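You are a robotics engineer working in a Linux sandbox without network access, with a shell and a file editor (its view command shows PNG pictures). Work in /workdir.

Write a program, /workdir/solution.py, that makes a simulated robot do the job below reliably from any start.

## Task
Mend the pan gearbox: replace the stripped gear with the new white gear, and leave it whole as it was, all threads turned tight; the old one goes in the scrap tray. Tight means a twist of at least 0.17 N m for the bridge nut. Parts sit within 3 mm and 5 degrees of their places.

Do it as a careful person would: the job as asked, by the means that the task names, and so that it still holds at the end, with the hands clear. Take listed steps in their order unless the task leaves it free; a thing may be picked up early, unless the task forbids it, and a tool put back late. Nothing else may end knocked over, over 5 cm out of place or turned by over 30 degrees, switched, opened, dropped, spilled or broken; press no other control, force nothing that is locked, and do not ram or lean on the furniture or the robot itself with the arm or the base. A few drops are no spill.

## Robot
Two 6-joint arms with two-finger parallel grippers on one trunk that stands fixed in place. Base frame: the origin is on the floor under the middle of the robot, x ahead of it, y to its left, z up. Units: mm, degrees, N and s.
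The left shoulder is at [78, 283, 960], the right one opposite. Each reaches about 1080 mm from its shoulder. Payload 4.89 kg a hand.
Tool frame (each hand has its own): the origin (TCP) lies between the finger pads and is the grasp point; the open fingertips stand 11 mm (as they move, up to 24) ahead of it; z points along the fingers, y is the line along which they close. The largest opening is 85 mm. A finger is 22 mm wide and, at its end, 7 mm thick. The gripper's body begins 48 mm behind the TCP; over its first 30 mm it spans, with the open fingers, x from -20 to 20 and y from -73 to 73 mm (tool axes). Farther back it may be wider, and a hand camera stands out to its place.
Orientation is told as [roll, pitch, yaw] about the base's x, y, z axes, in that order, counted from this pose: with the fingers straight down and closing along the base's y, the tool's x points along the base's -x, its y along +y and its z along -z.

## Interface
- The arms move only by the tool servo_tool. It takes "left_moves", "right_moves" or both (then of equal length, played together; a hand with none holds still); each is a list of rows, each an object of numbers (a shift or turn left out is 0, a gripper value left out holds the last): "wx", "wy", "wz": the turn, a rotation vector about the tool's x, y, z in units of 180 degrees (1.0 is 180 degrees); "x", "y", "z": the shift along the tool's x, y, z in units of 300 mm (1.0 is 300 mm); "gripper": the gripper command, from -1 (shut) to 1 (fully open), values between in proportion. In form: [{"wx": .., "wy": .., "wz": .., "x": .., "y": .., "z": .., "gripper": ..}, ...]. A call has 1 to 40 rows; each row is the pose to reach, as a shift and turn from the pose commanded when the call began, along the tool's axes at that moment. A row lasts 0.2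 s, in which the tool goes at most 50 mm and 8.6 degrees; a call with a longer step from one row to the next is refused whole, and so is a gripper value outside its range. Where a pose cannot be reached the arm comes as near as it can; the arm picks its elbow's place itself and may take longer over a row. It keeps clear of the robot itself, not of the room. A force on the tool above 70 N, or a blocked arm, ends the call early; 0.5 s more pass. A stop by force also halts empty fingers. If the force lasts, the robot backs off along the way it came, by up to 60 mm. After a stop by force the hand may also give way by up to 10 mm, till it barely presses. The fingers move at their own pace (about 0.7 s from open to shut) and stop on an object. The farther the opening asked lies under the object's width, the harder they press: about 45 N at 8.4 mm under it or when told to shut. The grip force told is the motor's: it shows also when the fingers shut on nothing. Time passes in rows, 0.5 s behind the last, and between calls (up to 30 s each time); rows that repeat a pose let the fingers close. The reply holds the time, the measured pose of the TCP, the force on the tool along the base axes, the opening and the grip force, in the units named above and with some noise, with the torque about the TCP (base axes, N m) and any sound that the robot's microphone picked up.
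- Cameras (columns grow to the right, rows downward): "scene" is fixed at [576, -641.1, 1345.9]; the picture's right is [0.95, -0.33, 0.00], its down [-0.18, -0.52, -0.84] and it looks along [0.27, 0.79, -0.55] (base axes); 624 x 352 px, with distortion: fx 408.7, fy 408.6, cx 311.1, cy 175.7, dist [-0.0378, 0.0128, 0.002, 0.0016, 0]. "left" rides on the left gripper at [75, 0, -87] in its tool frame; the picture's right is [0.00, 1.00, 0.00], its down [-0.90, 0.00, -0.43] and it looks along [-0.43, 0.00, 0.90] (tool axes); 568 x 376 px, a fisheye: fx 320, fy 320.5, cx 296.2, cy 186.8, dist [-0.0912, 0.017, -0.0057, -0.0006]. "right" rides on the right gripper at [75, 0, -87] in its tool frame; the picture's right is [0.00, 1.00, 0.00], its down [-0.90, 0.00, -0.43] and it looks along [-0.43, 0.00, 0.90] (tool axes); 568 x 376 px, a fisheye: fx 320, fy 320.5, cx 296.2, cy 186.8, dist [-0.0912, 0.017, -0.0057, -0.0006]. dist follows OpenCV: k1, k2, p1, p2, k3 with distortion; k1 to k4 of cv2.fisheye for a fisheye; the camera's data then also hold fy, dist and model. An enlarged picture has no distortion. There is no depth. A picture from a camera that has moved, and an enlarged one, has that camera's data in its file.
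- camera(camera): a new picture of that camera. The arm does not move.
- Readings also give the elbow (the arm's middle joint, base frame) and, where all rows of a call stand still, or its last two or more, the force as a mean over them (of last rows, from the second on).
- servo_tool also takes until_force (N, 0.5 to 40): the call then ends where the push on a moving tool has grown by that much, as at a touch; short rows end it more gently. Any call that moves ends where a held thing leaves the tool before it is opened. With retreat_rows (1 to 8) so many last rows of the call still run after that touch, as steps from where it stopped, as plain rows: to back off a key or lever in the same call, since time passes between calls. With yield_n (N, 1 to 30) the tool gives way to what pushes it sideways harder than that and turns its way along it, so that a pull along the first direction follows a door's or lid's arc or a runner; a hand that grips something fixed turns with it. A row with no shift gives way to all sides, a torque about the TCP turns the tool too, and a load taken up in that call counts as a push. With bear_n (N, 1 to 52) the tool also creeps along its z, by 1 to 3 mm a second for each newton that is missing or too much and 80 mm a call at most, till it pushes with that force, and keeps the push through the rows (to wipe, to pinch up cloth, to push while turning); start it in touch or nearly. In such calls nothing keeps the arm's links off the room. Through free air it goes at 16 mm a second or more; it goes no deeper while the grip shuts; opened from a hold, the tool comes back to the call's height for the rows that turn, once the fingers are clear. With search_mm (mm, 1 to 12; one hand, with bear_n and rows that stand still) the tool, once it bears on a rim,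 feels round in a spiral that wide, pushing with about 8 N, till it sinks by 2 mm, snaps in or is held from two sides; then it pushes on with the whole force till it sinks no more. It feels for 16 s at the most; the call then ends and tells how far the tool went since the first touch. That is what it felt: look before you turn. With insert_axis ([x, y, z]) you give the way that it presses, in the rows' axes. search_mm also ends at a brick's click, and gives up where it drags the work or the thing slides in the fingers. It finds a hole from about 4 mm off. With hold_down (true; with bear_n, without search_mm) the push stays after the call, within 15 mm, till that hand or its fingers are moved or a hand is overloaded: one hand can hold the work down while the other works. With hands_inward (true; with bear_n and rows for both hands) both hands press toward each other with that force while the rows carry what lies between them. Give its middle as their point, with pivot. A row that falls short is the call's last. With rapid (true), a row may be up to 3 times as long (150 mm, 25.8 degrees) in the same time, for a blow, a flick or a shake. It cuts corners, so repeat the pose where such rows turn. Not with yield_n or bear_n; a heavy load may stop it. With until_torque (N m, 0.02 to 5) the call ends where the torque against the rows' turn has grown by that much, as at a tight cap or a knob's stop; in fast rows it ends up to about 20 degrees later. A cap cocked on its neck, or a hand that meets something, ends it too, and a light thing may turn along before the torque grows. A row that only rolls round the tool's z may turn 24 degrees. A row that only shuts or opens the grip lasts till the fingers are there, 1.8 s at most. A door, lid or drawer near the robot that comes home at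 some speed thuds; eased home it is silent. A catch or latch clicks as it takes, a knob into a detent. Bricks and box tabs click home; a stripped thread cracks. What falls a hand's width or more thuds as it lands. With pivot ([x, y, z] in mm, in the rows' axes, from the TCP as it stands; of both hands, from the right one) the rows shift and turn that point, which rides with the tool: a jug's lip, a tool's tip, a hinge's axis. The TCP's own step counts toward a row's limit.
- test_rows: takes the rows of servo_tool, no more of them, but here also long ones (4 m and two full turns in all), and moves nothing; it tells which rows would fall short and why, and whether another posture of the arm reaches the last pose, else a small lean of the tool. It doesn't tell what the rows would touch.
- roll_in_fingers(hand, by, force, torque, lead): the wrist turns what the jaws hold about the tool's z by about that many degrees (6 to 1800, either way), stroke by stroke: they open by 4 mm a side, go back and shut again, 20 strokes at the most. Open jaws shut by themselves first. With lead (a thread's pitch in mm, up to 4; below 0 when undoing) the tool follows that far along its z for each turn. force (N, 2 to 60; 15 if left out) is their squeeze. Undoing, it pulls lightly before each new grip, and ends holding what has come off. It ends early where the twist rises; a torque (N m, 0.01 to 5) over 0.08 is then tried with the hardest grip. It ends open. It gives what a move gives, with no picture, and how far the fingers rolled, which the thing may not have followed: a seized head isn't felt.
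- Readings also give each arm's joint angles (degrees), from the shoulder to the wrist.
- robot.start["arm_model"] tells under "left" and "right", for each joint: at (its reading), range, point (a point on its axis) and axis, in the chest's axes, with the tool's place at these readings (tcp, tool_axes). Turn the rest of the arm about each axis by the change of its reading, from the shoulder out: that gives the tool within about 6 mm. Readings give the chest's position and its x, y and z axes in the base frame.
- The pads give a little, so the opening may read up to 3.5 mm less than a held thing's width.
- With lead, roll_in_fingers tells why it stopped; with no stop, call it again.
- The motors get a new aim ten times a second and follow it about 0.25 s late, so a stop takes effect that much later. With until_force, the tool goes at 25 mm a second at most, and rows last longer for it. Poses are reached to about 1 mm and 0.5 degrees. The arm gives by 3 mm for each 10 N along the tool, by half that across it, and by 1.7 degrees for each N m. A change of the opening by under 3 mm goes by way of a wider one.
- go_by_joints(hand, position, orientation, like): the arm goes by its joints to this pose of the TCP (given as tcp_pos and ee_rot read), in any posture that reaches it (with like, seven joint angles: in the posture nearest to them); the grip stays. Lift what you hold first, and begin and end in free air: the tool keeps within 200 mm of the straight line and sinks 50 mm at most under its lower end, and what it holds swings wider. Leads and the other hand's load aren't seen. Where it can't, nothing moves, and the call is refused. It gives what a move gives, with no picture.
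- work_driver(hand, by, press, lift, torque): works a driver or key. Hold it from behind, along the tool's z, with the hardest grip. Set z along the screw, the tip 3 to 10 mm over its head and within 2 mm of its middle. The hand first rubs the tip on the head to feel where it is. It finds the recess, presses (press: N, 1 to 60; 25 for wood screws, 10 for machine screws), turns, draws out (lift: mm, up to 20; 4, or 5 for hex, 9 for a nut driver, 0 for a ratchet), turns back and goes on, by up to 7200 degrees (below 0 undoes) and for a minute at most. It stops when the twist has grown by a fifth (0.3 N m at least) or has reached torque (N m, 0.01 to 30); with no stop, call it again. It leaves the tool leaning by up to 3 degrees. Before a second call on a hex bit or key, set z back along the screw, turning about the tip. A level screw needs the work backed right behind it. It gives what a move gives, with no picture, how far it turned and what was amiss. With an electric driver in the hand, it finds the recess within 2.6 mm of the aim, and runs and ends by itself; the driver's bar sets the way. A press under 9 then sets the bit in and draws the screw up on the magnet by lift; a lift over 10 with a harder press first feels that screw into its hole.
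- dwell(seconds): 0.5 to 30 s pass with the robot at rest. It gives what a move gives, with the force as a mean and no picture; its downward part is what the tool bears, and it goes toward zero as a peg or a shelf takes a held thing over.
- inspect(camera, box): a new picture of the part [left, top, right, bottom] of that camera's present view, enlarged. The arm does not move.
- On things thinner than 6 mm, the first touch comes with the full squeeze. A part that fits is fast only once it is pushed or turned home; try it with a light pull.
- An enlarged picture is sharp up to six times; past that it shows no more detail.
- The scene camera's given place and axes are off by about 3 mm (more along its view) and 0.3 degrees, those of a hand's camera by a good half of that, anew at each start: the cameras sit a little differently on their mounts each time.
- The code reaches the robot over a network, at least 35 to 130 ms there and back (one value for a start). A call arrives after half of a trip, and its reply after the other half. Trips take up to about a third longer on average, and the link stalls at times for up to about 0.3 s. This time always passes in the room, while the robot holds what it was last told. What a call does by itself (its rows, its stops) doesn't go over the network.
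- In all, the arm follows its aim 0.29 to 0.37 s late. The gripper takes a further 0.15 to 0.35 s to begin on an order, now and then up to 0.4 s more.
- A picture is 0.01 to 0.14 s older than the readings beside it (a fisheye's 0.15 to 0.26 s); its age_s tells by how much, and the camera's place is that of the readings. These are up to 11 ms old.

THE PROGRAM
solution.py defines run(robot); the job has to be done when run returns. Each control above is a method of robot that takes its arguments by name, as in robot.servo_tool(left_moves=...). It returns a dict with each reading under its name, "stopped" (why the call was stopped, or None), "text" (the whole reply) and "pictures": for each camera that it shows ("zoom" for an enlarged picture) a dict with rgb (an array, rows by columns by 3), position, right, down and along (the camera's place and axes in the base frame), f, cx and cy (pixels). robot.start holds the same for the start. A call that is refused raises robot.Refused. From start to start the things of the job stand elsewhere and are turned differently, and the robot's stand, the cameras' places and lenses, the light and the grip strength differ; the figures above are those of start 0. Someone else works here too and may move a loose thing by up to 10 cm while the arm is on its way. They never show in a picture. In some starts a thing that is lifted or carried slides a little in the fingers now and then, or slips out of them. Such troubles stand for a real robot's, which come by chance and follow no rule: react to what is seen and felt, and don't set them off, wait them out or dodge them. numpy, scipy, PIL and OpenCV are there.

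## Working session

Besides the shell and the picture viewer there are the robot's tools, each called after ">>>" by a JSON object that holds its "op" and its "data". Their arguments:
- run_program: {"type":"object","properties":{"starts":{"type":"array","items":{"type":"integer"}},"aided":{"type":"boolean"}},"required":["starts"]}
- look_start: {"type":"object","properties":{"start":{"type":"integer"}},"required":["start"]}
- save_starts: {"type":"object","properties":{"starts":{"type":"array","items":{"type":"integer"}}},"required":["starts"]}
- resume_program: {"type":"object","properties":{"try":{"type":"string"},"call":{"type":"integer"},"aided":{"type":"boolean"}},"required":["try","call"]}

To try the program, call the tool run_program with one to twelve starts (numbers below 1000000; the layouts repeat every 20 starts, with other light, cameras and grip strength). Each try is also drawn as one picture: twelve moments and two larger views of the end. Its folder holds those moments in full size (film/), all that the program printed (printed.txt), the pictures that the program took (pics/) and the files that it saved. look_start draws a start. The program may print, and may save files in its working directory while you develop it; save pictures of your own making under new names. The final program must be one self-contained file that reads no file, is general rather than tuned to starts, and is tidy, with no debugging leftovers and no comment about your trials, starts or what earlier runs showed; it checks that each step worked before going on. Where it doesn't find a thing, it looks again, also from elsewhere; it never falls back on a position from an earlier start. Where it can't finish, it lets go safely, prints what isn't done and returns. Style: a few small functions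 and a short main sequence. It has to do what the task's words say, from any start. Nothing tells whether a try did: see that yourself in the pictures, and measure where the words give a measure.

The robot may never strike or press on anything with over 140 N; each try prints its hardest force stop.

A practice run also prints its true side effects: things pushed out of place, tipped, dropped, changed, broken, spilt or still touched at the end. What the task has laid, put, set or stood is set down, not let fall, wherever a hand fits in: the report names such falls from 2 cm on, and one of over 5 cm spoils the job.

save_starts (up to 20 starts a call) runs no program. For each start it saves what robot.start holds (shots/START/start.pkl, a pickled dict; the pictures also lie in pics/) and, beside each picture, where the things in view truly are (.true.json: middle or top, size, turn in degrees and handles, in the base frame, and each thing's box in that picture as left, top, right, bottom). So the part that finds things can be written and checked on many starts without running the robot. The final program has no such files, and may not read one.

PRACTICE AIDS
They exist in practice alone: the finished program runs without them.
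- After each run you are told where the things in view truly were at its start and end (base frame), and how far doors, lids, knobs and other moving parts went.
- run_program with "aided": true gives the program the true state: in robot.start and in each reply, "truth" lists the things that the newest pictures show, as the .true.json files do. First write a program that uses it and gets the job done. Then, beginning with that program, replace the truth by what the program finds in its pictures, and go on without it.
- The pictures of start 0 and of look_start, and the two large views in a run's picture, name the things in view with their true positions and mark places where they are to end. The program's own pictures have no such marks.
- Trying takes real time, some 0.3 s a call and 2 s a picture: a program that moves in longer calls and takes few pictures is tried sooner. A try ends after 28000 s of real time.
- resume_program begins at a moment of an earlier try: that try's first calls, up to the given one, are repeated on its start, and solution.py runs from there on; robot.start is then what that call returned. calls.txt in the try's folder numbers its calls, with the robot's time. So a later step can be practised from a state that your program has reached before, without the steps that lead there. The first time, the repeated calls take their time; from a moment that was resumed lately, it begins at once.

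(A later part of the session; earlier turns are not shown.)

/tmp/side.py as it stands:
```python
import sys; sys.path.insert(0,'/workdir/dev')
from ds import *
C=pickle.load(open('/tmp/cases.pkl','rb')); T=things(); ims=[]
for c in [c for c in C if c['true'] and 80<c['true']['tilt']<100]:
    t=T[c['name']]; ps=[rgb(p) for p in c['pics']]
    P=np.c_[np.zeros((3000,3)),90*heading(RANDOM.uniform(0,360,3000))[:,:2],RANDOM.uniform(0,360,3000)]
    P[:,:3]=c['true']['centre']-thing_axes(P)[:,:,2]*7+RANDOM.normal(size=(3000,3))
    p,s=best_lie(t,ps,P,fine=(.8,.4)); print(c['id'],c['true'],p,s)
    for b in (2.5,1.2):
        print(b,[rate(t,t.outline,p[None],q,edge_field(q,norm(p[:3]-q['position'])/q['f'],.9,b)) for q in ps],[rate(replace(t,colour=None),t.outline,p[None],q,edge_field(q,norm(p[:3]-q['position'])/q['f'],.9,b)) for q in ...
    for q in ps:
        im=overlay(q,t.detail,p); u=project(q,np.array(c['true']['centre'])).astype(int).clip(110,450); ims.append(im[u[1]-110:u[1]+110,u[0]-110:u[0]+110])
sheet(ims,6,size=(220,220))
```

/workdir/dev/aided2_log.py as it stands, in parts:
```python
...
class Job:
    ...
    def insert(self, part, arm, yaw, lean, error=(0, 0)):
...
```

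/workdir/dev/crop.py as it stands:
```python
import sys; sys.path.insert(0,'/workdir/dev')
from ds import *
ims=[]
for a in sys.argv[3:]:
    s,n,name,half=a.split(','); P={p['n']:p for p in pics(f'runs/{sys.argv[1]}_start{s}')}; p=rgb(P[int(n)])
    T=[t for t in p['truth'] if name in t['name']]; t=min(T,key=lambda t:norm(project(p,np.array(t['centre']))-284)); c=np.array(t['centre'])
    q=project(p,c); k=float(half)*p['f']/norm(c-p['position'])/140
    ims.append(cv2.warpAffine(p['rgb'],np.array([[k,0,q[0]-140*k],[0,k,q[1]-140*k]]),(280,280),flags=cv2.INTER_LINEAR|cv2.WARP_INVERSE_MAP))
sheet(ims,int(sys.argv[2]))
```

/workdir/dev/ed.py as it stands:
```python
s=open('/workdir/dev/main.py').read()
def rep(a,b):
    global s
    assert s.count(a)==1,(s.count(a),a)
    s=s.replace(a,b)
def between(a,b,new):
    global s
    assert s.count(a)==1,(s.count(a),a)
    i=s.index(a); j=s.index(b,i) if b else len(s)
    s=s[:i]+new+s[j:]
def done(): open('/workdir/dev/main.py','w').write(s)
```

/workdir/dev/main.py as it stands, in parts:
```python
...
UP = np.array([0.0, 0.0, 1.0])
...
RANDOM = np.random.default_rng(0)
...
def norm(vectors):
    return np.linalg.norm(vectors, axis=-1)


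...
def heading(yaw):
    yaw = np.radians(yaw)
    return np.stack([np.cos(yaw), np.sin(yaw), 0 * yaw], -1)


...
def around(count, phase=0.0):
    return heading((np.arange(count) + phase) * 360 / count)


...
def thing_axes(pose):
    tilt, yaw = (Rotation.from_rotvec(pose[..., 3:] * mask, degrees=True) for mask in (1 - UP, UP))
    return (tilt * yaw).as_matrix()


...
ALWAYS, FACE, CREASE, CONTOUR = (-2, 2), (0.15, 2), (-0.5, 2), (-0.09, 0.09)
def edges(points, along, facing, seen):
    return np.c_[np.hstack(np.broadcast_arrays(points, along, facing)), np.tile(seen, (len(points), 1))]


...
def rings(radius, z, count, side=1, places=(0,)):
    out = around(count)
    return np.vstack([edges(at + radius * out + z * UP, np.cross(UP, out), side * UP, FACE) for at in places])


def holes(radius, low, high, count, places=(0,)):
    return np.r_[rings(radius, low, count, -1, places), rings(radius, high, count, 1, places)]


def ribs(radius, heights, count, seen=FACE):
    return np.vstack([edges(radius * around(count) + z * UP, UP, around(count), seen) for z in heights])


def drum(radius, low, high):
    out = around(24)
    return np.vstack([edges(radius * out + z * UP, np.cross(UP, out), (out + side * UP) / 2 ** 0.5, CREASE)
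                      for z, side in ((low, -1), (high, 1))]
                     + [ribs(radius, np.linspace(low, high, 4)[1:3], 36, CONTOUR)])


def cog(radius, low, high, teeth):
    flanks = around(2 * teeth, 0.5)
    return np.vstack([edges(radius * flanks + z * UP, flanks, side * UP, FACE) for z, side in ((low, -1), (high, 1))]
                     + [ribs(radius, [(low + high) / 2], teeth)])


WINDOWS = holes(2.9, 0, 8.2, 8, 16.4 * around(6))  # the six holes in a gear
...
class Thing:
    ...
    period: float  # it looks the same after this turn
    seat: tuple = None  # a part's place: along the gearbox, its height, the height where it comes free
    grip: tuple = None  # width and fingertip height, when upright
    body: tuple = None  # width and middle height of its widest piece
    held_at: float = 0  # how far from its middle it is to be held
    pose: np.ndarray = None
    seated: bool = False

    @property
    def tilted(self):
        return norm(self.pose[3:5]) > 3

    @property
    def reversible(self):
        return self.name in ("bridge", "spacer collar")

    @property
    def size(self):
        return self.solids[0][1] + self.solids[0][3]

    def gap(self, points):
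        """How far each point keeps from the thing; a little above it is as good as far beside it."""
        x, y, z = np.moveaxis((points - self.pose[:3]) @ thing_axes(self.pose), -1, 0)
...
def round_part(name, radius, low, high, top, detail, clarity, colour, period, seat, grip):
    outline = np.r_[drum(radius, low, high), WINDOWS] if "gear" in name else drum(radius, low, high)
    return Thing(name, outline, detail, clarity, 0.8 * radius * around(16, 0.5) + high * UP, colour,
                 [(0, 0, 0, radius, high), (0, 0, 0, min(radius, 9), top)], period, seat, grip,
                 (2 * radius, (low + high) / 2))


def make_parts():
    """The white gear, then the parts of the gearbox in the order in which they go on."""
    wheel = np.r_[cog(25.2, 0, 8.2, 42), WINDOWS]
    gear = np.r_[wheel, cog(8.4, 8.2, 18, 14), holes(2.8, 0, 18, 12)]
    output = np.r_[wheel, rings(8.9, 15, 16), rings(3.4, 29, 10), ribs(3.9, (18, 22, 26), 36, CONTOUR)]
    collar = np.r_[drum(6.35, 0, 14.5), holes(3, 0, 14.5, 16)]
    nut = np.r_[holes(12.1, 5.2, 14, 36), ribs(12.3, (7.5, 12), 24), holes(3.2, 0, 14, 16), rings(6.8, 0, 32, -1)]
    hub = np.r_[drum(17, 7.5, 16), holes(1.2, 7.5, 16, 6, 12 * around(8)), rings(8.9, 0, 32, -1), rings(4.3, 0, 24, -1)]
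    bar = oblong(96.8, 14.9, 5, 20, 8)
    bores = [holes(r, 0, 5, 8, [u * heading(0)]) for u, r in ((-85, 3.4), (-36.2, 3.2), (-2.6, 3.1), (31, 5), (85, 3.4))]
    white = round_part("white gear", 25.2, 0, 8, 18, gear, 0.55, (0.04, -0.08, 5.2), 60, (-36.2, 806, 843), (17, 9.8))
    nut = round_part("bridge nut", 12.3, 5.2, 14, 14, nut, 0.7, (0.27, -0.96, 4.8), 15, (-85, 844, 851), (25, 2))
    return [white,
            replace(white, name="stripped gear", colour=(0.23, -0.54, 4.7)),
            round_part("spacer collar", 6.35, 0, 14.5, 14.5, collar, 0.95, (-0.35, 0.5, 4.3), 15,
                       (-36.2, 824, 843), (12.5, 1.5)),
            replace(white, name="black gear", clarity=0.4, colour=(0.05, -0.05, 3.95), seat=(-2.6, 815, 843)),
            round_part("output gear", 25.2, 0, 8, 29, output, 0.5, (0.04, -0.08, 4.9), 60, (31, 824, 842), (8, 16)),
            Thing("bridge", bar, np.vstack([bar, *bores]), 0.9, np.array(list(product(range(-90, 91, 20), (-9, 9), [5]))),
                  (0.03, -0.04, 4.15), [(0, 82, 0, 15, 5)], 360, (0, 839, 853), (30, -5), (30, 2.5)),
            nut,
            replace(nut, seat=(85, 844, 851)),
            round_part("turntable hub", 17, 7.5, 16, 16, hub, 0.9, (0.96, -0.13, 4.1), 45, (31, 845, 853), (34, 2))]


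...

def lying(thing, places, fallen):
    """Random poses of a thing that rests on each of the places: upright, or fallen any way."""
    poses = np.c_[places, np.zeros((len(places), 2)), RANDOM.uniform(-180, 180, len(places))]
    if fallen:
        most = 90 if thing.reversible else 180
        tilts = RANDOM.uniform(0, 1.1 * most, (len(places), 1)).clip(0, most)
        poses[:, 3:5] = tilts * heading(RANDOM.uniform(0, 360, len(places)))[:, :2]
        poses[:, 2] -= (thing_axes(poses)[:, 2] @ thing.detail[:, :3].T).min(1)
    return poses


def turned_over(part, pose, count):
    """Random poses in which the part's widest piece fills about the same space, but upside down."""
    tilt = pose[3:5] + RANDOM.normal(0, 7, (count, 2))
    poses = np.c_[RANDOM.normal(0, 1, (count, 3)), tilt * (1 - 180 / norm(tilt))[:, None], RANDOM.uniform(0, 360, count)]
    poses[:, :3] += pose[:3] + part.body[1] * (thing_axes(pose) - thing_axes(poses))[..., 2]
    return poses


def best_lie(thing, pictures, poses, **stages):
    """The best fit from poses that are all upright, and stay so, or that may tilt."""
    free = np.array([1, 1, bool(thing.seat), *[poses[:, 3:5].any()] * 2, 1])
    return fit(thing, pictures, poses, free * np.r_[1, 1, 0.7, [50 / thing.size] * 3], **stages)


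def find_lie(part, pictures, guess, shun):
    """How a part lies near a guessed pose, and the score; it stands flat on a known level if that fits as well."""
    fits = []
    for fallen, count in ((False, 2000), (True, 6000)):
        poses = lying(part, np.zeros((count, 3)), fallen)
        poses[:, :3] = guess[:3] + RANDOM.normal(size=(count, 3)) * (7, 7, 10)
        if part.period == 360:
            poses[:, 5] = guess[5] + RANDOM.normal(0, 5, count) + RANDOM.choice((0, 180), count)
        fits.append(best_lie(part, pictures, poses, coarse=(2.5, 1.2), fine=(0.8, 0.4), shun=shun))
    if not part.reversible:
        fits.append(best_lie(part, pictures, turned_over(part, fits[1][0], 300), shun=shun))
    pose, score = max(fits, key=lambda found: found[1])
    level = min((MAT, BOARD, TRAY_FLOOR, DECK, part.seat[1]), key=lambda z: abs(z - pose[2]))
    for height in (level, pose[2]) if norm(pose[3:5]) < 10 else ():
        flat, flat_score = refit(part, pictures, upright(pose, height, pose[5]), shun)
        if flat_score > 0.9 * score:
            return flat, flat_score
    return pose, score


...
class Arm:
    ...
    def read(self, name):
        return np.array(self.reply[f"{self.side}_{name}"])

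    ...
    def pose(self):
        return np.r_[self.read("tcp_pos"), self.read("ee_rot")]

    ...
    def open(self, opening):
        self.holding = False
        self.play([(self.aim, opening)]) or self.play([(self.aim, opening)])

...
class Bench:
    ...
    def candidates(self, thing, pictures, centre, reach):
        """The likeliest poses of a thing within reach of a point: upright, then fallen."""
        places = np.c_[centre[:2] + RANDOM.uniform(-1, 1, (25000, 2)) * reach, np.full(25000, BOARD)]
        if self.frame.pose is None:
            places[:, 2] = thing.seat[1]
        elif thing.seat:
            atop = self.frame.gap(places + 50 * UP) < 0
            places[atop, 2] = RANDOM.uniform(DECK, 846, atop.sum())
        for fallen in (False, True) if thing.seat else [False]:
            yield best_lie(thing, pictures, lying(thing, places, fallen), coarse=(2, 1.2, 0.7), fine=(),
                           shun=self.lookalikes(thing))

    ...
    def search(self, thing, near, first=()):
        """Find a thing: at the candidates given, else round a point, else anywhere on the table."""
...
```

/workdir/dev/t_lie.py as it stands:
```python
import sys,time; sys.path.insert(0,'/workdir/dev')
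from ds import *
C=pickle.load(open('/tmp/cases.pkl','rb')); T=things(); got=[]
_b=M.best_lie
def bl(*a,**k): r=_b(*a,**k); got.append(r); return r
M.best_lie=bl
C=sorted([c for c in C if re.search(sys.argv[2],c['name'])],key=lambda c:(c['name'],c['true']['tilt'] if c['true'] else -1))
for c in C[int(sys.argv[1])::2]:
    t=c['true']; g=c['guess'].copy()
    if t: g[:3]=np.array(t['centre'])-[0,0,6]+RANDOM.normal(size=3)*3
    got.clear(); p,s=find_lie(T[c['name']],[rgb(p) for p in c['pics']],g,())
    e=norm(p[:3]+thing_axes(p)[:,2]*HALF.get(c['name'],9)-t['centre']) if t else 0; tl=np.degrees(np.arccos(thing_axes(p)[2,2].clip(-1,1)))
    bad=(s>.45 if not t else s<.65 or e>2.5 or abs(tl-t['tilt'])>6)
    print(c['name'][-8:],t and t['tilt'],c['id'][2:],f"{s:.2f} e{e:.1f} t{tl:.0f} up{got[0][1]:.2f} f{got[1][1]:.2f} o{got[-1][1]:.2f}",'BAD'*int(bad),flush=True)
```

```bash
cd /workdir; dev/lg 013_start29 80 96 170 | grep -E "lie|examine"; echo; dev/lg 013_start30 359 380 170 | grep -E "lie|examine"; echo; dev/lg 013_start35 405 440 170 | grep -E "lie|examine|route|refit"; python dev/crop.py 013 4 29,82,nut,40 30,361,nut,40 35,426,nut,25 35,428,nut,25 && echo ok
```

```text
 lie 82 candidates<sweep bridge nut score 0.24 [ 862.9 -113.4 747.7 0. 0. 4.9] err [-2.1 -3.4 -7.3] yaw 5.9 truetilt 90 1.3s
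 lie 82 candidates<sweep bridge nut score 0.35 [ 870.2 -118. 758.3 -48.1 -54.5 102.1] err [ 0.2 -3.6 -1.7] yaw -1.9 truetilt 90 1.3s
 lie 86 find_lie<examine bridge nut score 0.19 [ 865.6 -112.3 750.6 0. 0. -183. ] err [ 0.6 -2.3 -4.4] yaw -2.0 truetilt 90 1.3s
 lie 86 find_lie<examine bridge nut score 0.20 [ 866.8 -105.7 743.3 23.2 -3.5 97.9] err [ 1.4 1.5 -12.3] yaw -6.1 truetilt 90 1.5s
 lie 86 find_lie<examine bridge nut score 0.23 [ 862.6 -112.2 763.5 -26.7 149.3 242.8] err [ 0.8 -1.6 -4.7] yaw 3.8 truetilt 90 0.8s
 examine 86 bridge nut score 0.23 [ 862.6 -112.2 763.5 -26.7 149.3 242.8] err [ 0.8 -1.6 -4.7] yaw 3.8 truetilt 90 3.7s
 lie 88 candidates<sweep bridge nut score 0.37 [ 864.7 -112.7 744.9 0. 0. 20.2] err [ -0.3 -2.7 -10.1] yaw 6.2 truetilt 90 1.1s
 lie 92 find_lie<examine bridge nut score 0.17 [ 865.5 -111.8 743.5 0. 0. -51.5] err [ 0.5 -1.8 -11.5] yaw -5.5 truetilt 90 1.5s
 lie 92 find_lie<examine bridge nut score 0.23 [ 866.6 -104. 748.2 31.3 -4. 129.7] err [ 1.2 2.4 -7.9] yaw -4.3 truetilt 90 1.7s
 lie 92 find_lie<examine bridge nut score 0.24 [ 866.7 -111.5 768.6 -155.4 -82.5 36.1] err [ 1.5 -1.1 -0.4] yaw 7.1 truetilt 90 1.0s
 examine 92 bridge nut score 0.24 [ 866.7 -111.5 768.6 -155.4 -82.5 36.1] err [ 1.5 -1.1 -0.4] yaw 7.1 truetilt 90 4.2s
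 lie 92 candidates<sweep bridge nut score 0.69 [ 865.2 -101.2 755. 44.3 -14.2 94.6] err [-1.4 4. -2.2] yaw 5.6 truetilt 90 1.2s
 lie 96 find_lie<examine bridge nut score 0.17 [ 865.4 -112.2 744. 0. 0. -143.6] err [ 0.4 -2.2 -11. ] yaw 7.4 truetilt 90 1.6s
 lie 96 find_lie<examine bridge nut score 0.39 [860.5 -99.2 761.2 98.1 39.8 110. ] err [-1.9 4.5 -2.7] yaw 6.0 truetilt 90 1.6s
 lie 96 find_lie<examine bridge nut score 0.38 [ 869.1 -121.2 757.2 -94.1 -18.6 353.6] err [ 2.7 -4.4 -5.5] yaw -5.4 truetilt 90 0.9s
 examine 96 bridge nut score 0.39 [860.5 -99.2 761.2 98.1 39.8 110. ] err [-1.9 4.5 -2.7] yaw 6.0 truetilt 90 4.2s

 lie 363 find_lie<examine bridge nut score 0.22 [805.4 258.4 746.3 0. 0. -65.6] err [ 1.4 3.4 -8.7] yaw 4.4 truetilt 90 1.3s
 lie 363 find_lie<examine bridge nut score 0.29 [806.4 249.4 746.1 -34.3 -10.3 94.1] err [ 1.2 -1.7 -10.2] yaw -0.9 truetilt 90 1.4s
 lie 363 find_lie<examine bridge nut score 0.34 [803.5 266.4 762.1 114.1 9.3 212.4] err [-0. 5. -2.8] yaw -2.6 truetilt 90 1.0s
 examine 363 bridge nut score 0.34 [803.5 266.4 762.1 114.1 9.3 212.4] err [-0. 5. -2.8] yaw -2.6 truetilt 90 3.7s
 lie 365 candidates<sweep bridge nut score 0.40 [ 896.9 290.7 747. 0. 0. -151.6] err [92.9 35.7 -8. ] yaw -6.6 truetilt 90 1.2s
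 lie 369 find_lie<examine bridge nut score 0.12 [ 887.9 290.1 754. 0. 0. -161.2] err [83.9 35.1 -1. ] yaw -1.2 truetilt 90 1.5s
 lie 369 find_lie<examine bridge nut score 0.21 [ 887.8 290.4 770.9 135.9 -119.2 58.8] err [83.8 35.4 1.9] yaw -6.2 truetilt 90 1.7s
 lie 369 find_lie<examine bridge nut score 0.16 [892. 289.7 754.8 -1.9 -15.5 201.3] err [86.1 35. -0.5] yaw 1.3 truetilt 90 1.0s
 examine 369 bridge nut score 0.21 [ 887.8 290.4 770.9 135.9 -119.2 58.8] err [83.8 35.4 1.9] yaw -6.2 truetilt 90 4.3s
 lie 369 candidates<sweep bridge nut score 0.52 [ 803.8 266.3 749.9 50.4 -2.3 -147.2] err [-0.4 5.9 -7.6] yaw -2.2 truetilt 90 1.2s
 lie 373 find_lie<examine bridge nut score 0.23 [802.6 259.4 752.4 0. 0. 49.8] err [-1.4 4.4 -2.6] yaw -0.2 truetilt 90 1.4s
 lie 373 find_lie<examine bridge nut score 0.35 [802.4 267.5 765. 115.4 14.5 109.3] err [-0.8 6.3 -0.1] yaw -0.7 truetilt 90 1.5s
 lie 373 find_lie<examine bridge nut score 0.21 [806.8 248.7 755. -44.3 -21.7 24.5] err [ 0.5 -1.6 -2.5] yaw 4.5 truetilt 90 1.0s
 examine 373 bridge nut score 0.35 [802.4 267.5 765. 115.4 14.5 109.3] err [-0.8 6.3 -0.1] yaw -0.7 truetilt 90 3.9s
 lie 375 candidates<sweep bridge nut score 0.45 [798.6 257.7 755.3 0. 0. 149. ] err [-5.4 2.7 0.3] yaw -6.0 truetilt 90 1.2s
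 lie 379 find_lie<examine bridge nut score 0.24 [803.3 259.2 751.2 0. 0. -42.3] err [-0.7 4.2 -3.8] yaw -2.3 truetilt 90 1.5s
 lie 379 find_lie<examine bridge nut score 0.31 [807.7 249.4 746. -34.6 -13.9 161. ] err [ 2.2 -1.7 -10.4] yaw 6.0 truetilt 90 1.7s
 lie 379 find_lie<examine bridge nut score 0.34 [802.4 266.4 761.8 111.4 22.8 67.7] err [-0.3 5.2 -3. ] yaw 2.7 truetilt 90 0.7s
 examine 379 bridge nut score 0.34 [802.4 266.4 761.8 111.4 22.8 67.7] err [-0.3 5.2 -3. ] yaw 2.7 truetilt 90 4.0s
 lie 379 candidates<sweep bridge nut score 0.99 [ 813.5 250.3 750.1 -56.8 -29.6 -170.3] err [ 6.6 0.8 -8.8] yaw 4.7 truetilt 90 1.0s

 refit 410 confirm<pick_up bridge nut score 0.87 [838.2 46.1 763. -0.4 170.8 25.9] moved [-0.1 0.7] err [1.4 0.1 0. ] yaw -1.1 truetilt 180
 refit 424 confirm<carry bridge nut score 0.29 [791. 56.6 749. 0. 0. -62.6] moved [ 1. -1.4] err [ 1. 1.6 -5. ] yaw -3.6 truetilt 90
 lie 431 find_lie<examine bridge nut score 0.20 [793.1 57.1 747.1 0. 0. -80.7] err [ 3.1 2.1 -6.9] yaw -6.7 truetilt 90 1.2s
 lie 431 find_lie<examine bridge nut score 0.26 [793.2 49.5 749.3 -34.9 -8.4 10.7] err [ 2.3 -1.5 -6.1] yaw -5.3 truetilt 90 1.7s
 lie 431 find_lie<examine bridge nut score 0.22 [793.5 57.4 765.7 170.5 55.3 276.9] err [ 3.5 2.3 -2.3] yaw 5.9 truetilt 90 1.0s
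 examine 431 bridge nut score 0.26 [793.2 49.5 749.3 -34.9 -8.4 10.7] err [ 2.3 -1.5 -6.1] yaw -5.3 truetilt 90 3.9s
 lie 433 candidates<sweep bridge nut score 0.39 [ 941. -11.6 747.1 0. 0. -117.8] err [151. -66.6 -6.9] yaw 1.2 truetilt 90 1.3s
 lie 437 find_lie<examine bridge nut score 0.01 [958.5 -4.1 746.3 0. 0. 7.6] err [168.5 -59.1 -7.7] yaw 6.6 truetilt 90 1.4s
 lie 437 find_lie<examine bridge nut score 0.06 [927.3 -14.9 718.6 -66. 166.7 66.5] err [137.4 -69.8 -49.4] yaw 5.5 truetilt 90 1.8s
 lie 437 find_lie<examine bridge nut score 0.07 [922.8 -9.5 704.4 42. -5.5 52.3] err [132.2 -69.2 -51.5] yaw 6.3 truetilt 90 1.0s
 examine 437 bridge nut score 0.07 [922.8 -9.5 704.4 42. -5.5 52.3] err [132.2 -69.2 -51.5] yaw 6.3 truetilt 90 4.3s
 lie 437 candidates<sweep bridge nut score 0.49 [793.1 65.4 759.8 50.5 -27.6 33. ] err [0.2 5.3 2.6] yaw 2.0 truetilt 90 1.2s
 lie 441 find_lie<examine bridge nut score 0.19 [793.5 57.3 746.6 0. 0. -58.9] err [ 3.5 2.3 -7.4] yaw 0.1 truetilt 90 1.3s
 lie 441 find_lie<examine bridge nut score 0.24 [ 791. 48.1 755.7 -50.5 -2.1 -111.7] err [ 0.8 -1.5 -0.8] yaw 7.3 truetilt 90 1.5s
 lie 441 find_lie<examine bridge nut score 0.38 [793.2 67.5 764.5 91.7 -24. 211.4] err [1.4 5.7 3. ] yaw 0.4 truetilt 90 0.9s
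 examine 441 bridge nut score 0.38 [793.2 67.5 764.5 91.7 -24. 211.4] err [1.4 5.7 3. ] yaw 0.4 truetilt 90 3.8sTraceback (most recent call last):
  File "/workdir/dev/crop.py", line 5, in <module>
    s,n,name,half=a.split(','); P={p['n']:p for p in pics(f'runs/{sys.argv[1]}_start{s}')}; p=rgb(P[int(n)])
                                                                                                  ~^^^^^^^^
KeyError: 426
```

```bash
cd /workdir; sed -i "s/01\[01\]_/01[013]_/" dev/cases.py; python dev/cases.py | cut -c1-700; sed -i "s/print(c\['id'\],c\['true'\],p,s)/print(c['id'],p,round(s,2))/; s/sheet(ims,6/sheet(ims[2:],6/" /tmp/side.py; sed -i "s/if c\['true'\] and 80/if 'nut' in c['name'] and c['true'] and 50/" /tmp/side.py; OMP_NUM_THREADS=1 python /tmp/side.py
```

```text
Counter({('turntable hub', 0): 45, ('white gear', 0): 37, ('white gear', None): 32, ('bridge', 0): 24, ('bridge nut', 0): 17, ('bridge nut', 180): 17, ('stripped gear', None): 14, ('black gear', 0): 12, ('output gear', 0): 12, ('black gear', None): 11, ('spacer collar', 0): 8, ('stripped gear', 0): 8, ('bridge', None): 6, ('bridge nut', 90): 5, ('turntable hub', 180): 4, ('bridge nut', None): 4, ('output gear', None): 3, ('bridge', 45): 3, ('bridge', 180): 3, ('spacer collar', 90): 2, ('black gear', 180): 1, ('turntable hub', None): 1, ('spacer collar', None): 1, ('white gear', 45): 1, ('black gear', 45): 1, ('output gear', 135): 1, ('output gear', 45): 1})
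011/29/404 [838.09 204.54 760.95   5.34  86.84 116.51] 0.96
2.5 [array([0.49]), array([0.4])] [array([0.5]), array([0.43])]
1.2 [array([0.87]), array([0.71])] [array([0.88]), array([0.77])]
013/29/86 [ 862.21 -101.34  763.24   86.24   16.61  342.89] 0.51
2.5 [array([0.08]), array([0.22])] [array([0.18]), array([0.24])]
1.2 [array([0.11]), array([0.49])] [array([0.24]), array([0.51])]
013/30/363 [804.61 248.05 762.7  -90.04  -5.81 267.38] 0.46
2.5 [array([0.26]), array([0.06])] [array([0.28]), array([0.19])]
1.2 [array([0.49]), array([0.09])] [array([0.51]), array([0.3])]
013/35/431 [788.26  47.35 763.3  -83.45  18.67 342.58] 0.51
2.5 [array([0.25]), array([0.06])] [array([0.26]), array([0.14])]
1.2 [array([0.49]), array([0.08])] [array([0.5]), array([0.18])]
013/37/529 [671.03 -39.84 762.09   1.54  86.83 115.62] 0.98
2.5 [array([0.42]), array([0.43])] [array([0.42]), array([0.45])]
1.2 [array([0.75]), array([0.78])] [array([0.76]), array([0.82])]
```

View /tmp/m.png

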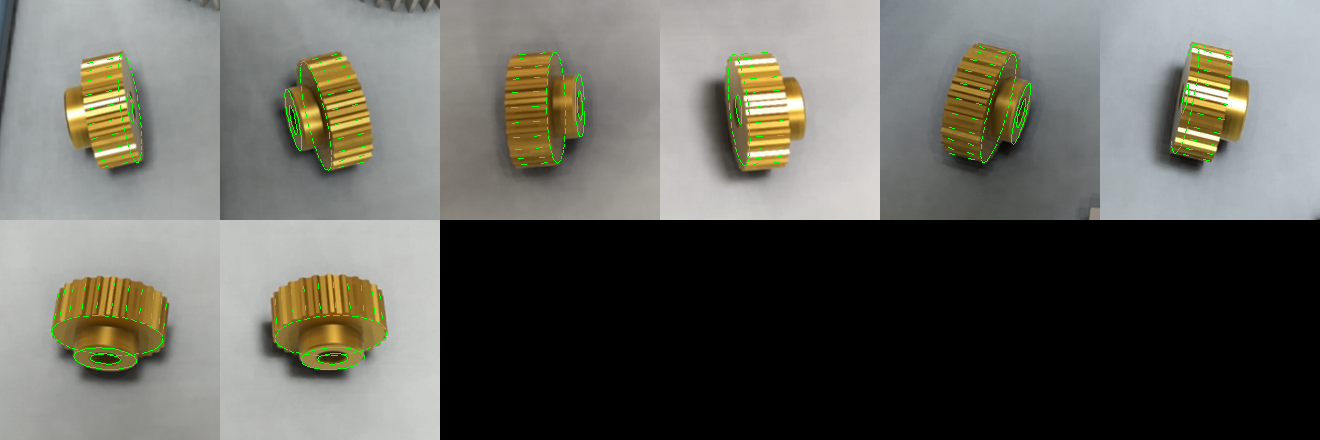

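```bash
cd /workdir; cat > /tmp/e.py <<'E'
import sys; sys.path.insert(0,'/workdir/dev')
from ed import *
rep("0.8 * radius * around(16, 0.5) + high * UP, colour","0.8 * radius * around(16, 0.5) + (low + high) / 2 * UP, colour")
between('''def drum(''','''def cog(''','''def rim(radius, z, side, count=24, seen=CREASE):
    out = around(count)
    return edges(radius * out + z * UP, np.cross(UP, out), (out + side * UP) / 2 ** 0.5, seen)


def drum(radius, low, high, count=24):
    sides = ribs(radius, np.linspace(low, high, 4)[1:3], 36, CONTOUR)
    return np.r_[rim(radius, low, -1, count), rim(radius, high, 1, count), sides]


''')
between('''    nut = np.r_[holes(12.1''','''    bar = oblong''','''    nut = np.r_[drum(12.1, 5.2, 14, 36), ribs(12.3, (7.5, 12), 24), holes(3.2, 0, 14, 16), rim(6.8, 0, -1, 32, FACE)]
    hub = np.r_[drum(17, 7.5, 16), holes(1.2, 7.5, 16, 6, 12 * around(8)), rim(8.9, 0, -1, 32, FACE),
                rings(4.3, 0, 24, -1)]
''')
done()
E
python /tmp/e.py; OMP_NUM_THREADS=1 python /tmp/side.py;  dev/two t_lie.py "nut" | cut -c10- | paste - - 
```

```text
011/29/404 [837.16 204.62 762.76   3.09  90.56 190.33] 0.96
2.5 [array([0.5]), array([0.47])] [array([0.52]), array([0.49])]
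1.2 [array([0.86]), array([0.82])] [array([0.9]), array([0.85])]
013/29/86 [ 862.39 -101.95  761.6    85.67   19.53  299.03] 0.71
2.5 [array([0.15]), array([0.26])] [array([0.2]), array([0.28])]
1.2 [array([0.26]), array([0.56])] [array([0.33]), array([0.59])]
013/30/363 [804.36 248.24 761.86 -90.24  -6.26   3.09] 0.71
2.5 [array([0.28]), array([0.15])] [array([0.28]), array([0.2])]
1.2 [array([0.53]), array([0.25])] [array([0.53]), array([0.34])]
013/35/431 [789.68  47.68 760.56 -86.91  20.63 235.36] 0.73
2.5 [array([0.32]), array([0.11])] [array([0.35]), array([0.14])]
1.2 [array([0.62]), array([0.21])] [array([0.67]), array([0.27])]
013/37/529 [670.86 -39.93 762.3    2.07  89.71 249.94] 0.97
2.5 [array([0.44]), array([0.46])] [array([0.46]), array([0.48])]
1.2 [array([0.76]), array([0.81])] [array([0.8]), array([0.85])]
0 1/25/125 0.95 e1.0 t0 up0.95 f0.97 o0.65 	0 1/25/491 0.85 e0.8 t0 up0.86 f0.87 o0.56 
0 1/25/511 1.02 e0.8 t0 up1.04 f1.04 o0.72 	0 1/29/85 1.01 e1.8 t0 up1.01 f1.06 o0.67 
0 1/30/81 1.09 e0.3 t0 up1.09 f1.10 o0.75 	0 1/37/84 1.11 e1.1 t0 up1.12 f1.13 o0.76 
0 1/38/83 1.06 e0.6 t0 up1.07 f1.07 o0.73 	0 10/4/159 1.08 e0.1 t0 up1.09 f1.10 o0.74 
0 3/23/126 1.01 e0.4 t0 up1.01 f1.03 o0.67 	0 3/23/376 0.96 e1.0 t0 up0.96 f0.98 o0.62 
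0 3/27/131 0.98 e0.7 t0 up0.97 f0.99 o0.66 	0 3/29/117 0.98 e1.4 t0 up0.98 f1.00 o0.68 
0 3/30/132 1.08 e0.2 t0 up1.08 f1.09 o0.73 	0 3/35/464 1.06 e0.8 t0 up1.08 f1.10 o0.75 
0 3/51/448 1.12 e0.6 t0 up1.12 f1.13 o0.77 	0 3/54/360 1.06 e0.7 t0 up1.07 f1.07 o0.72 
12 1/27/128 1.02 e0.2 t13 up0.72 f1.02 o0.73 	180 1/23/466 1.21 e0.8 t180 up0.82 f1.21 o0.84 
180 1/23/620 1.23 e0.6 t179 up0.83 f1.23 o0.85 	180 1/23/661 1.24 e1.3 t179 up0.83 f1.24 o0.86 
180 1/23/82 1.18 e0.2 t179 up0.81 f1.18 o0.83 	180 1/29/377 1.29 e0.9 t180 up0.84 f1.29 o0.85 
180 1/30/129 1.32 e0.4 t178 up0.85 f1.32 o0.88 	180 1/30/353 1.29 e0.6 t179 up0.83 f1.29 o0.86 
180 1/30/378 1.32 e0.4 t180 up0.86 f1.32 o0.88 	180 1/30/401 1.28 e1.1 t180 up0.83 f1.28 o0.86 
180 1/30/441 1.31 e0.4 t180 up0.85 f1.31 o0.87 	180 1/35/189 1.29 e2.0 t180 up0.84 f1.29 o0.87 
180 1/38/523 1.21 e0.3 t179 up0.80 f1.21 o0.84 	180 1/38/578 1.22 e0.5 t178 up0.82 f1.22 o0.84 
180 3/30/84 1.24 e0.5 t180 up0.84 f1.24 o0.86 	180 3/35/185 1.25 e0.8 t179 up0.82 f1.25 o0.84 
180 3/37/494 1.25 e0.7 t180 up0.84 f1.25 o0.87 	180 3/37/90 1.28 e1.1 t180 up0.86 f1.28 o0.86 
90 1/29/404 0.94 e1.7 t91 up0.37 f0.94 o0.82 	90 3/29/86 0.70 e1.7 t89 up0.19 f0.43 o0.70 
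90 3/30/363 0.29 e5.4 t178 up0.22 f0.24 o0.29 BAD	90 3/35/431 0.62 e4.8 t91 up0.20 f0.27 o0.62 BAD
90 3/37/529 0.67 e6.8 t87 up0.37 f0.44 o0.67 BAD	None 3/29/137 0.11 e0.0 t94 up0.06 f0.11 o0.11 
None 3/30/369 0.18 e0.0 t178 up0.12 f0.18 o0.14 	None 3/35/437 0.21 e0.0 t123 up0.03 f0.17 o0.21 
None 3/35/447 0.15 e0.0 t170 up0.10 f0.15 o0.13 	
```

```bash
cd /workdir; cat > /tmp/e.py <<'E'
import sys; sys.path.insert(0,'/workdir/dev')
from ed import *
between('''def lying(''','''def turned_over(''','''def lying(thing, places, tilts):
    """Random poses of a thing that rests on each of the places, tilted within a range."""
    count = len(places)
    tilt = RANDOM.uniform(*tilts, (count, 1)) * heading(RANDOM.uniform(0, 360, count))[:, :2]
    poses = np.c_[places, tilt, RANDOM.uniform(-180, 180, count)]
    if tilt.any():
        poses[:, 2] -= (thing_axes(poses)[:, 2] @ thing.detail[:, :3].T).min(1)
    return poses


''')
between('''    fits = []
    for fallen, count in''','''    pose, score = max(fits''','''    fits = []
    for tilts in part.tilts:
        poses = lying(part, np.zeros((2500, 3)), tilts)
        if part.name == "bridge":
            poses[:, 5] = guess[5] + RANDOM.normal(0, 5, len(poses)) + RANDOM.choice((0, 180), len(poses))
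        poses = centred(part, poses, guess, (6, 6, 9))
        fits.append(best_lie(part, pictures, poses, coarse=(2.5, 1.2), fine=(0.8, 0.4), shun=shun))
    if not part.reversible:
        best, _ = max(fits, key=lambda found: found[1])
        fits.append(best_lie(part, pictures, turned_over(part, best), shun=shun))
''')
between('''def turned_over(''','''def best_lie(''','''def centred(part, poses, pose, scatter):
    """The poses, moved so that the part's middle lies about where it does at the one pose."""
    shift = part.body[1] * (thing_axes(pose) - thing_axes(poses))[..., 2]
    return np.c_[pose[:3] + shift + RANDOM.normal(size=shift.shape) * scatter, poses[:, 3:]]


def turned_over(part, pose, count=500):
    """Random poses in which the part fills about the same space, but upside down."""
    tilt = pose[3:5] + RANDOM.normal(0, 7, (count, 2))
    poses = np.c_[np.zeros((count, 3)), tilt * (1 - 180 / norm(tilt))[:, None], RANDOM.uniform(0, 360, count)]
    return centred(part, poses, pose, 2)


''')
rep('''    @property
    def size(self):''','''    @property
    def tilts(self):
        """The ranges of tilt in which it may be found."""
        return [(0, 0), (0, 65), (80, 100), (115, 190)][:1 if not self.seat else 3 if self.reversible else 4]

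    @property
    def size(self):''')
rep('''        for fallen in (False, True) if thing.seat else [False]:
            yield best_lie(thing, pictures, lying(thing, places, fallen), coarse''','''        for tilts in thing.tilts:
            yield best_lie(thing, pictures, lying(thing, places, tilts), coarse''')
done()
E
python /tmp/e.py; python - <<'E'
s=open('/workdir/dev/t_lie.py').read()
s=s.replace("re.search(sys.argv[2],c['name'])","re.search(sys.argv[2],c['name']+' '+str(c['true'] and c['true']['tilt']))")
s=s.replace(""" up{got[0][1]:.2f} f{got[1][1]:.2f} o{got[-1][1]:.2f}\"""",""" \"+'/'.join(f'{g[1]*100:.0f}' for g in got)""")
s=s.replace("for c in C[int","C*=int(sys.argv[3]) if len(sys.argv)>3 else 1\nfor c in C[int")
open('/workdir/dev/t_lie.py','w').write(s)
E
dev/two t_lie.py " 90" 4 | cut -c6- | paste - -
```

```text
nut 90 1/29/404 0.96 e1.8 t90 37/39/96/45/81 	nut 90 1/29/404 0.97 e1.5 t90 37/37/97/44/82 
nut 90 1/29/404 0.97 e1.5 t91 38/37/97/47/82 	nut 90 1/29/404 0.97 e1.7 t90 37/39/97/47/83 
nut 90 3/29/86 0.60 e2.5 t95 18/34/37/60/57 BAD	nut 90 3/29/86 0.65 e2.1 t90 19/48/65/24/57 
nut 90 3/29/86 0.69 e1.9 t89 19/30/49/23/69 	nut 90 3/29/86 0.70 e2.0 t87 19/31/44/24/70 
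nut 90 3/30/363 0.57 e5.6 t91 21/32/21/27/57 BAD	nut 90 3/30/363 0.62 e5.6 t91 21/28/24/25/62 BAD
nut 90 3/30/363 0.67 e1.7 t88 21/27/38/24/67 	nut 90 3/30/363 0.69 e0.5 t90 21/24/28/35/69 
nut 90 3/35/431 0.73 e1.2 t90 20/42/50/41/73 	nut 90 3/35/431 0.73 e1.3 t89 20/32/56/38/73 
nut 90 3/35/431 0.73 e1.4 t90 20/31/51/39/73 	nut 90 3/35/431 0.74 e1.4 t92 20/31/55/38/74 
nut 90 3/37/529 0.87 e2.9 t90 37/39/87/45/75 BAD	nut 90 3/37/529 0.94 e0.2 t90 37/42/94/41/77 
nut 90 3/37/529 0.94 e0.8 t90 37/37/94/44/76 	nut 90 3/37/529 0.96 e0.3 t87 37/43/96/39/75 
lar 90 1/35/264 0.77 e2.4 t92 36/70/77 	lar 90 1/35/264 0.79 e1.3 t91 35/79/79 
lar 90 1/35/264 0.80 e1.7 t89 34/79/80 	lar 90 1/35/264 0.80 e1.8 t90 36/79/80 
lar 90 1/37/299 0.81 e1.6 t88 35/80/81 	lar 90 1/37/299 0.81 e1.7 t87 35/69/81 
lar 90 1/37/299 0.81 e1.8 t86 35/78/81 	lar 90 1/37/299 0.82 e2.0 t88 35/82/81 
```

```bash
cd /workdir; cat > /tmp/e.py <<'E'
import sys; sys.path.insert(0,'/workdir/dev')
from ed import *
between('''    outline = np.r_[drum(radius, low, high), WINDOWS]''','''def make_parts''','''    outline = np.r_[drum(radius, low, high), WINDOWS] if "gear" in name else drum(radius, low, high)
    middle, neck = (low + high) / 2, low / 2 or (high + top) / 2
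    skin = np.r_[0.8 * radius * around(16, 0.5) + middle * UP, 5 * around(6) + neck * UP]
    solids = [(0, 0, 0, radius, high), (0, 0, 0, min(radius, 9), top)]
    return Thing(name, outline, detail, clarity, skin, colour, solids, period, seat, grip, (2 * radius, middle))


''')
rep('''    return [white,
''','''    nut.outline = nut.detail
    return [white,
''')
done()
E
python /tmp/e.py; dev/two t_lie.py "nut 90" 4 | cut -c6- | paste - -;  dev/two t_lie.py "nut (0|1|N)" | cut -c6- | awk 'NR%3==0||/BAD/' | paste - -
```

```text
nut 90 1/29/404 0.92 e1.6 t90 35/71/92/49/82 	nut 90 1/29/404 0.93 e1.5 t92 36/77/93/53/81 
nut 90 1/29/404 0.95 e1.4 t92 36/79/95/45/81 	nut 90 1/29/404 0.95 e1.7 t90 36/76/95/46/81 
nut 90 3/29/86 0.68 e1.9 t90 23/41/68/28/49 	nut 90 3/29/86 0.69 e1.6 t88 23/34/69/29/49 
nut 90 3/29/86 0.69 e2.2 t87 22/49/69/29/49 	nut 90 3/29/86 0.72 e1.7 t90 23/72/72/29/49 
nut 90 3/30/363 0.65 e0.6 t91 25/45/65/35/50 	nut 90 3/30/363 0.70 e0.8 t89 24/61/70/44/50 
nut 90 3/30/363 0.71 e1.2 t90 26/52/71/30/50 	nut 90 3/30/363 0.72 e1.1 t89 25/48/72/32/51 
nut 90 3/35/431 0.72 e1.7 t88 22/68/72/55/57 	nut 90 3/35/431 0.73 e1.0 t90 22/55/73/31/56 
nut 90 3/35/431 0.74 e1.2 t90 23/74/74/32/55 	nut 90 3/35/431 0.75 e1.3 t89 22/71/75/30/56 
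nut 90 3/37/529 0.83 e3.7 t91 37/49/83/44/76 BAD	nut 90 3/37/529 0.94 e0.6 t89 37/69/94/45/76 
nut 90 3/37/529 0.94 e0.9 t90 37/50/94/48/77 	nut 90 3/37/529 0.95 e1.0 t89 37/49/95/45/76 
nut 0 1/25/511 1.02 e0.8 t0 103/102/53/72/73 	nut 0 1/37/84 1.09 e1.1 t0 110/111/55/75/75 
nut 0 3/23/126 1.00 e0.4 t0 100/102/49/66/68 	nut 0 3/29/117 0.88 e0.9 t0 97/98/50/67/68 
nut 0 3/51/448 1.09 e0.5 t0 109/112/62/75/75 	nut 180 1/23/466 1.21 e0.9 t179 80/82/62/121/83 
nut 180 1/23/82 1.18 e0.1 t179 79/82/64/118/82 	nut 180 1/30/353 1.29 e0.5 t178 82/83/65/129/83 
nut 180 1/30/441 1.31 e0.4 t180 82/85/120/131/85 	nut 180 1/38/578 1.22 e0.8 t179 80/83/64/122/83 
nut 180 3/37/494 1.26 e0.6 t179 82/86/66/126/87 	nut None 3/30/369 0.19 e0.0 t178 12/17/14/19/16 
```

```bash
cd /workdir; dev/lg 013_start25 372 396 150 | grep -v -E "lie|view|refit.*find"; echo; dev/lg 013_start42 432 443 150 | grep -v -E "lie|view|refit.*find"; grep -E "^  refit .*confirm<pick_up bridge s" runs/013_start25/log.txt runs/013_start42/log.txt | awk '{printf "%s ",$3}'
```

```text
 373 673.2 l rise<use r1 [871.6 134.3 910.4 0.1 -0.1 83.2] F [0.1 0. 0.8] Tz 0.01 o 20.6 0.0 
 374 678.5 l travel<pick_up r23 [795.4 252.1 906.8 24.9 0.1 -77.7] F [ 0.3 -0.2 -1.2] Tz 0.01 o 44.5 0.0 
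 375 680.2 l pick_up<carry r5 [796.6 249.3 817.9 24.9 0.1 -77.5] F [-0.3 -0.4 -0.1] Tz 0.0 o 44.5 0.1 
 refit 376 confirm<pick_up bridge score 1.00 [801.9 252.4 755.6 0.6 -6.3 102.2] moved [-0.6 -0.4] err [-0.3 -0.6 0. ] yaw 0.2 truetilt 8
 377 681.7 l pick_up<carry r2 [796.4 249.4 810.5 24.9 0.1 -77.5] F [ 0.2 -0.3 0.3] Tz 0.0 o 44.5 0.0 
 378 682.8 l settle<pick_up r2 [795. 250.7 810.7 24.9 0.1 -77.5] F [-0.5 -0.1 1.2] Tz 0.04 o 44.5 0.0 
 379 685.5 l feel<pick_up r10 [793.5 251.1 780.2 24.8 0.1 -77.5] F [ 0.4 -0.1 0.9] Tz 0.02 o 44.5 0.1 stopped in row 10 (left hand): the force on the 
 380 686.4 l pick_up<carry r1 [793.4 251.3 782.2 24.9 0.1 -77.5] F [-0.5 0.2 1. ] Tz 0.03 o 44.5 0.1 
 381 688.0 l shut<pick_up r1 [793.4 251.1 782.9 25.1 -0.2 -77.6] F [0.2 0. 1.8] Tz 0.01 o 0.3 34.3 
!! MISHAP carry Mishap('it is not in the fingers')
 382 689.4 l rise<use r3 [793.7 250.5 904.7 25. -0.1 -77.5] F [ 0.3 -0.1 0.2] Tz -0.01 o 0.3 34.5 
 examine 386 bridge score 1.16 [815.5 258.2 757.8 1.8 -19.9 105.3] err [0.6 1.1 1.2] yaw 0.3 truetilt 9 2.0s
= route bridge [815.5 258.2 757.8 1.8 -19.9 105.3] -> [778. 304. 749. 0. 0. -89.4] left [-25. 0. 104.7] [ 0. 0. -90.]
 387 703.8 l travel<pick_up r17 [806.4 257.9 907.9 -25.1 0.1 104.7] F [ 1. -0.3 -0.3] Tz -0.01 o 44.1 0.0 
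 388 705.5 l pick_up<carry r5 [807. 257.9 822.1 -25.1 0.1 104.9] F [-0.6 -0.5 0.7] Tz -0.01 o 44.1 0.0 
 refit 389 confirm<pick_up bridge score 1.12 [815.2 256.6 757.8 1.8 -19.9 105.2] moved [-0.2 -1.6] err [ 0.4 -0.4 1.2] yaw 0.2 truetilt 9
 390 707.0 l pick_up<carry r2 [806. 256.3 813.4 -25. 0.1 104.9] F [ 0. -0.4 -0.3] Tz -0.01 o 44.1 0.1 
 391 708.1 l settle<pick_up r2 [807.3 255.4 812.4 -25. 0.1 104.4] F [-1.4 0.1 -0.5] Tz 0.01 o 44.1 0.0 
 392 710.9 l feel<pick_up r10 [806.7 254.4 780.5 -25. 0.1 104.4] F [ 0. -0.4 1.1] Tz 0.02 o 44.1 0.1 stopped in row 10 (left hand): the force on the t
 393 711.8 l pick_up<carry r1 [806.9 254.4 781.1 -25. 0.1 104.4] F [ 0.7 -1. -0.2] Tz -0.01 o 44.1 0.1 
 394 713.5 l shut<pick_up r1 [806.4 254.4 782.9 -25.1 0.2 104.4] F [-0.5 0.6 2.6] Tz -0.01 o 0.2 33.9 
!! MISHAP carry Mishap('it is not in the fingers')
 395 714.5 l rise<use r3 [808.9 256.9 807.9 -25.2 0.2 104.5] F [ 1.3 1.2 -0.5] Tz -0.03 o 0.2 32.8 stopped in row 3 (left hand): the held thing left t
 396 715.9 l rise<use r3 [805.5 252.8 909.7 -25.3 0.2 104.4] F [ 0.2 0.6 -0.1] Tz -0.01 o 0.2 32.7 

 examine 436 bridge score 1.38 [ 897.8 -132.5 755.8 17.6 21.6 231.1] err [ 0.7 0.8 -0. ] yaw 0.1 truetilt 26 2.6s
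= route bridge [ 897.8 -132.5 755.8 17.6 21.6 231.1] -> [ 886. -230. 749. 0. 0. 240.] right [ 25. -30. 36.] [ 0. -30. 45.]
 437 829.8 r travel<pick_up r10 [ 842.9 -212.5 902.2 24.8 -30.1 36. ] F [-0.4 -0.4 0.4] Tz 0.01 o 44.2 0.1 
 438 831.5 r pick_up<carry r5 [ 844.7 -210.2 813.6 24.9 -29.9 36. ] F [ 0.1 -0.3 0.4] Tz 0.06 o 43.7 0.1 
 refit 439 confirm<pick_up bridge score 1.40 [ 897.7 -132.2 755.8 17.6 21.6 231. ] moved [-0.1 0.3] err [ 0.6 1.1 -0. ] yaw 0.0 truetilt 26
 440 833.0 r pick_up<carry r2 [ 844.9 -210.4 808.4 25.1 -30. 35.9] F [-1. -0.6 3.6] Tz 0.01 o 43.9 0.6 
 441 834.2 r settle<pick_up r2 [ 842.8 -211.7 808.7 25.1 -30.1 35.7] F [5.2 0.7 3.3] Tz -0.13 o 43.7 0.1 
!! MISHAP carry Mishap('something is in the way')
 442 835.5 r rise<use r3 [ 841.1 -211.5 902.6 24.9 -29.9 36. ] F [-0.4 0.5 -0.7] Tz 0.0 o 44.1 0.0 
131 376 389 403 418 431 446 464 477 490 503 183 406 439 451 462 473 486 499 510 529 542 
```

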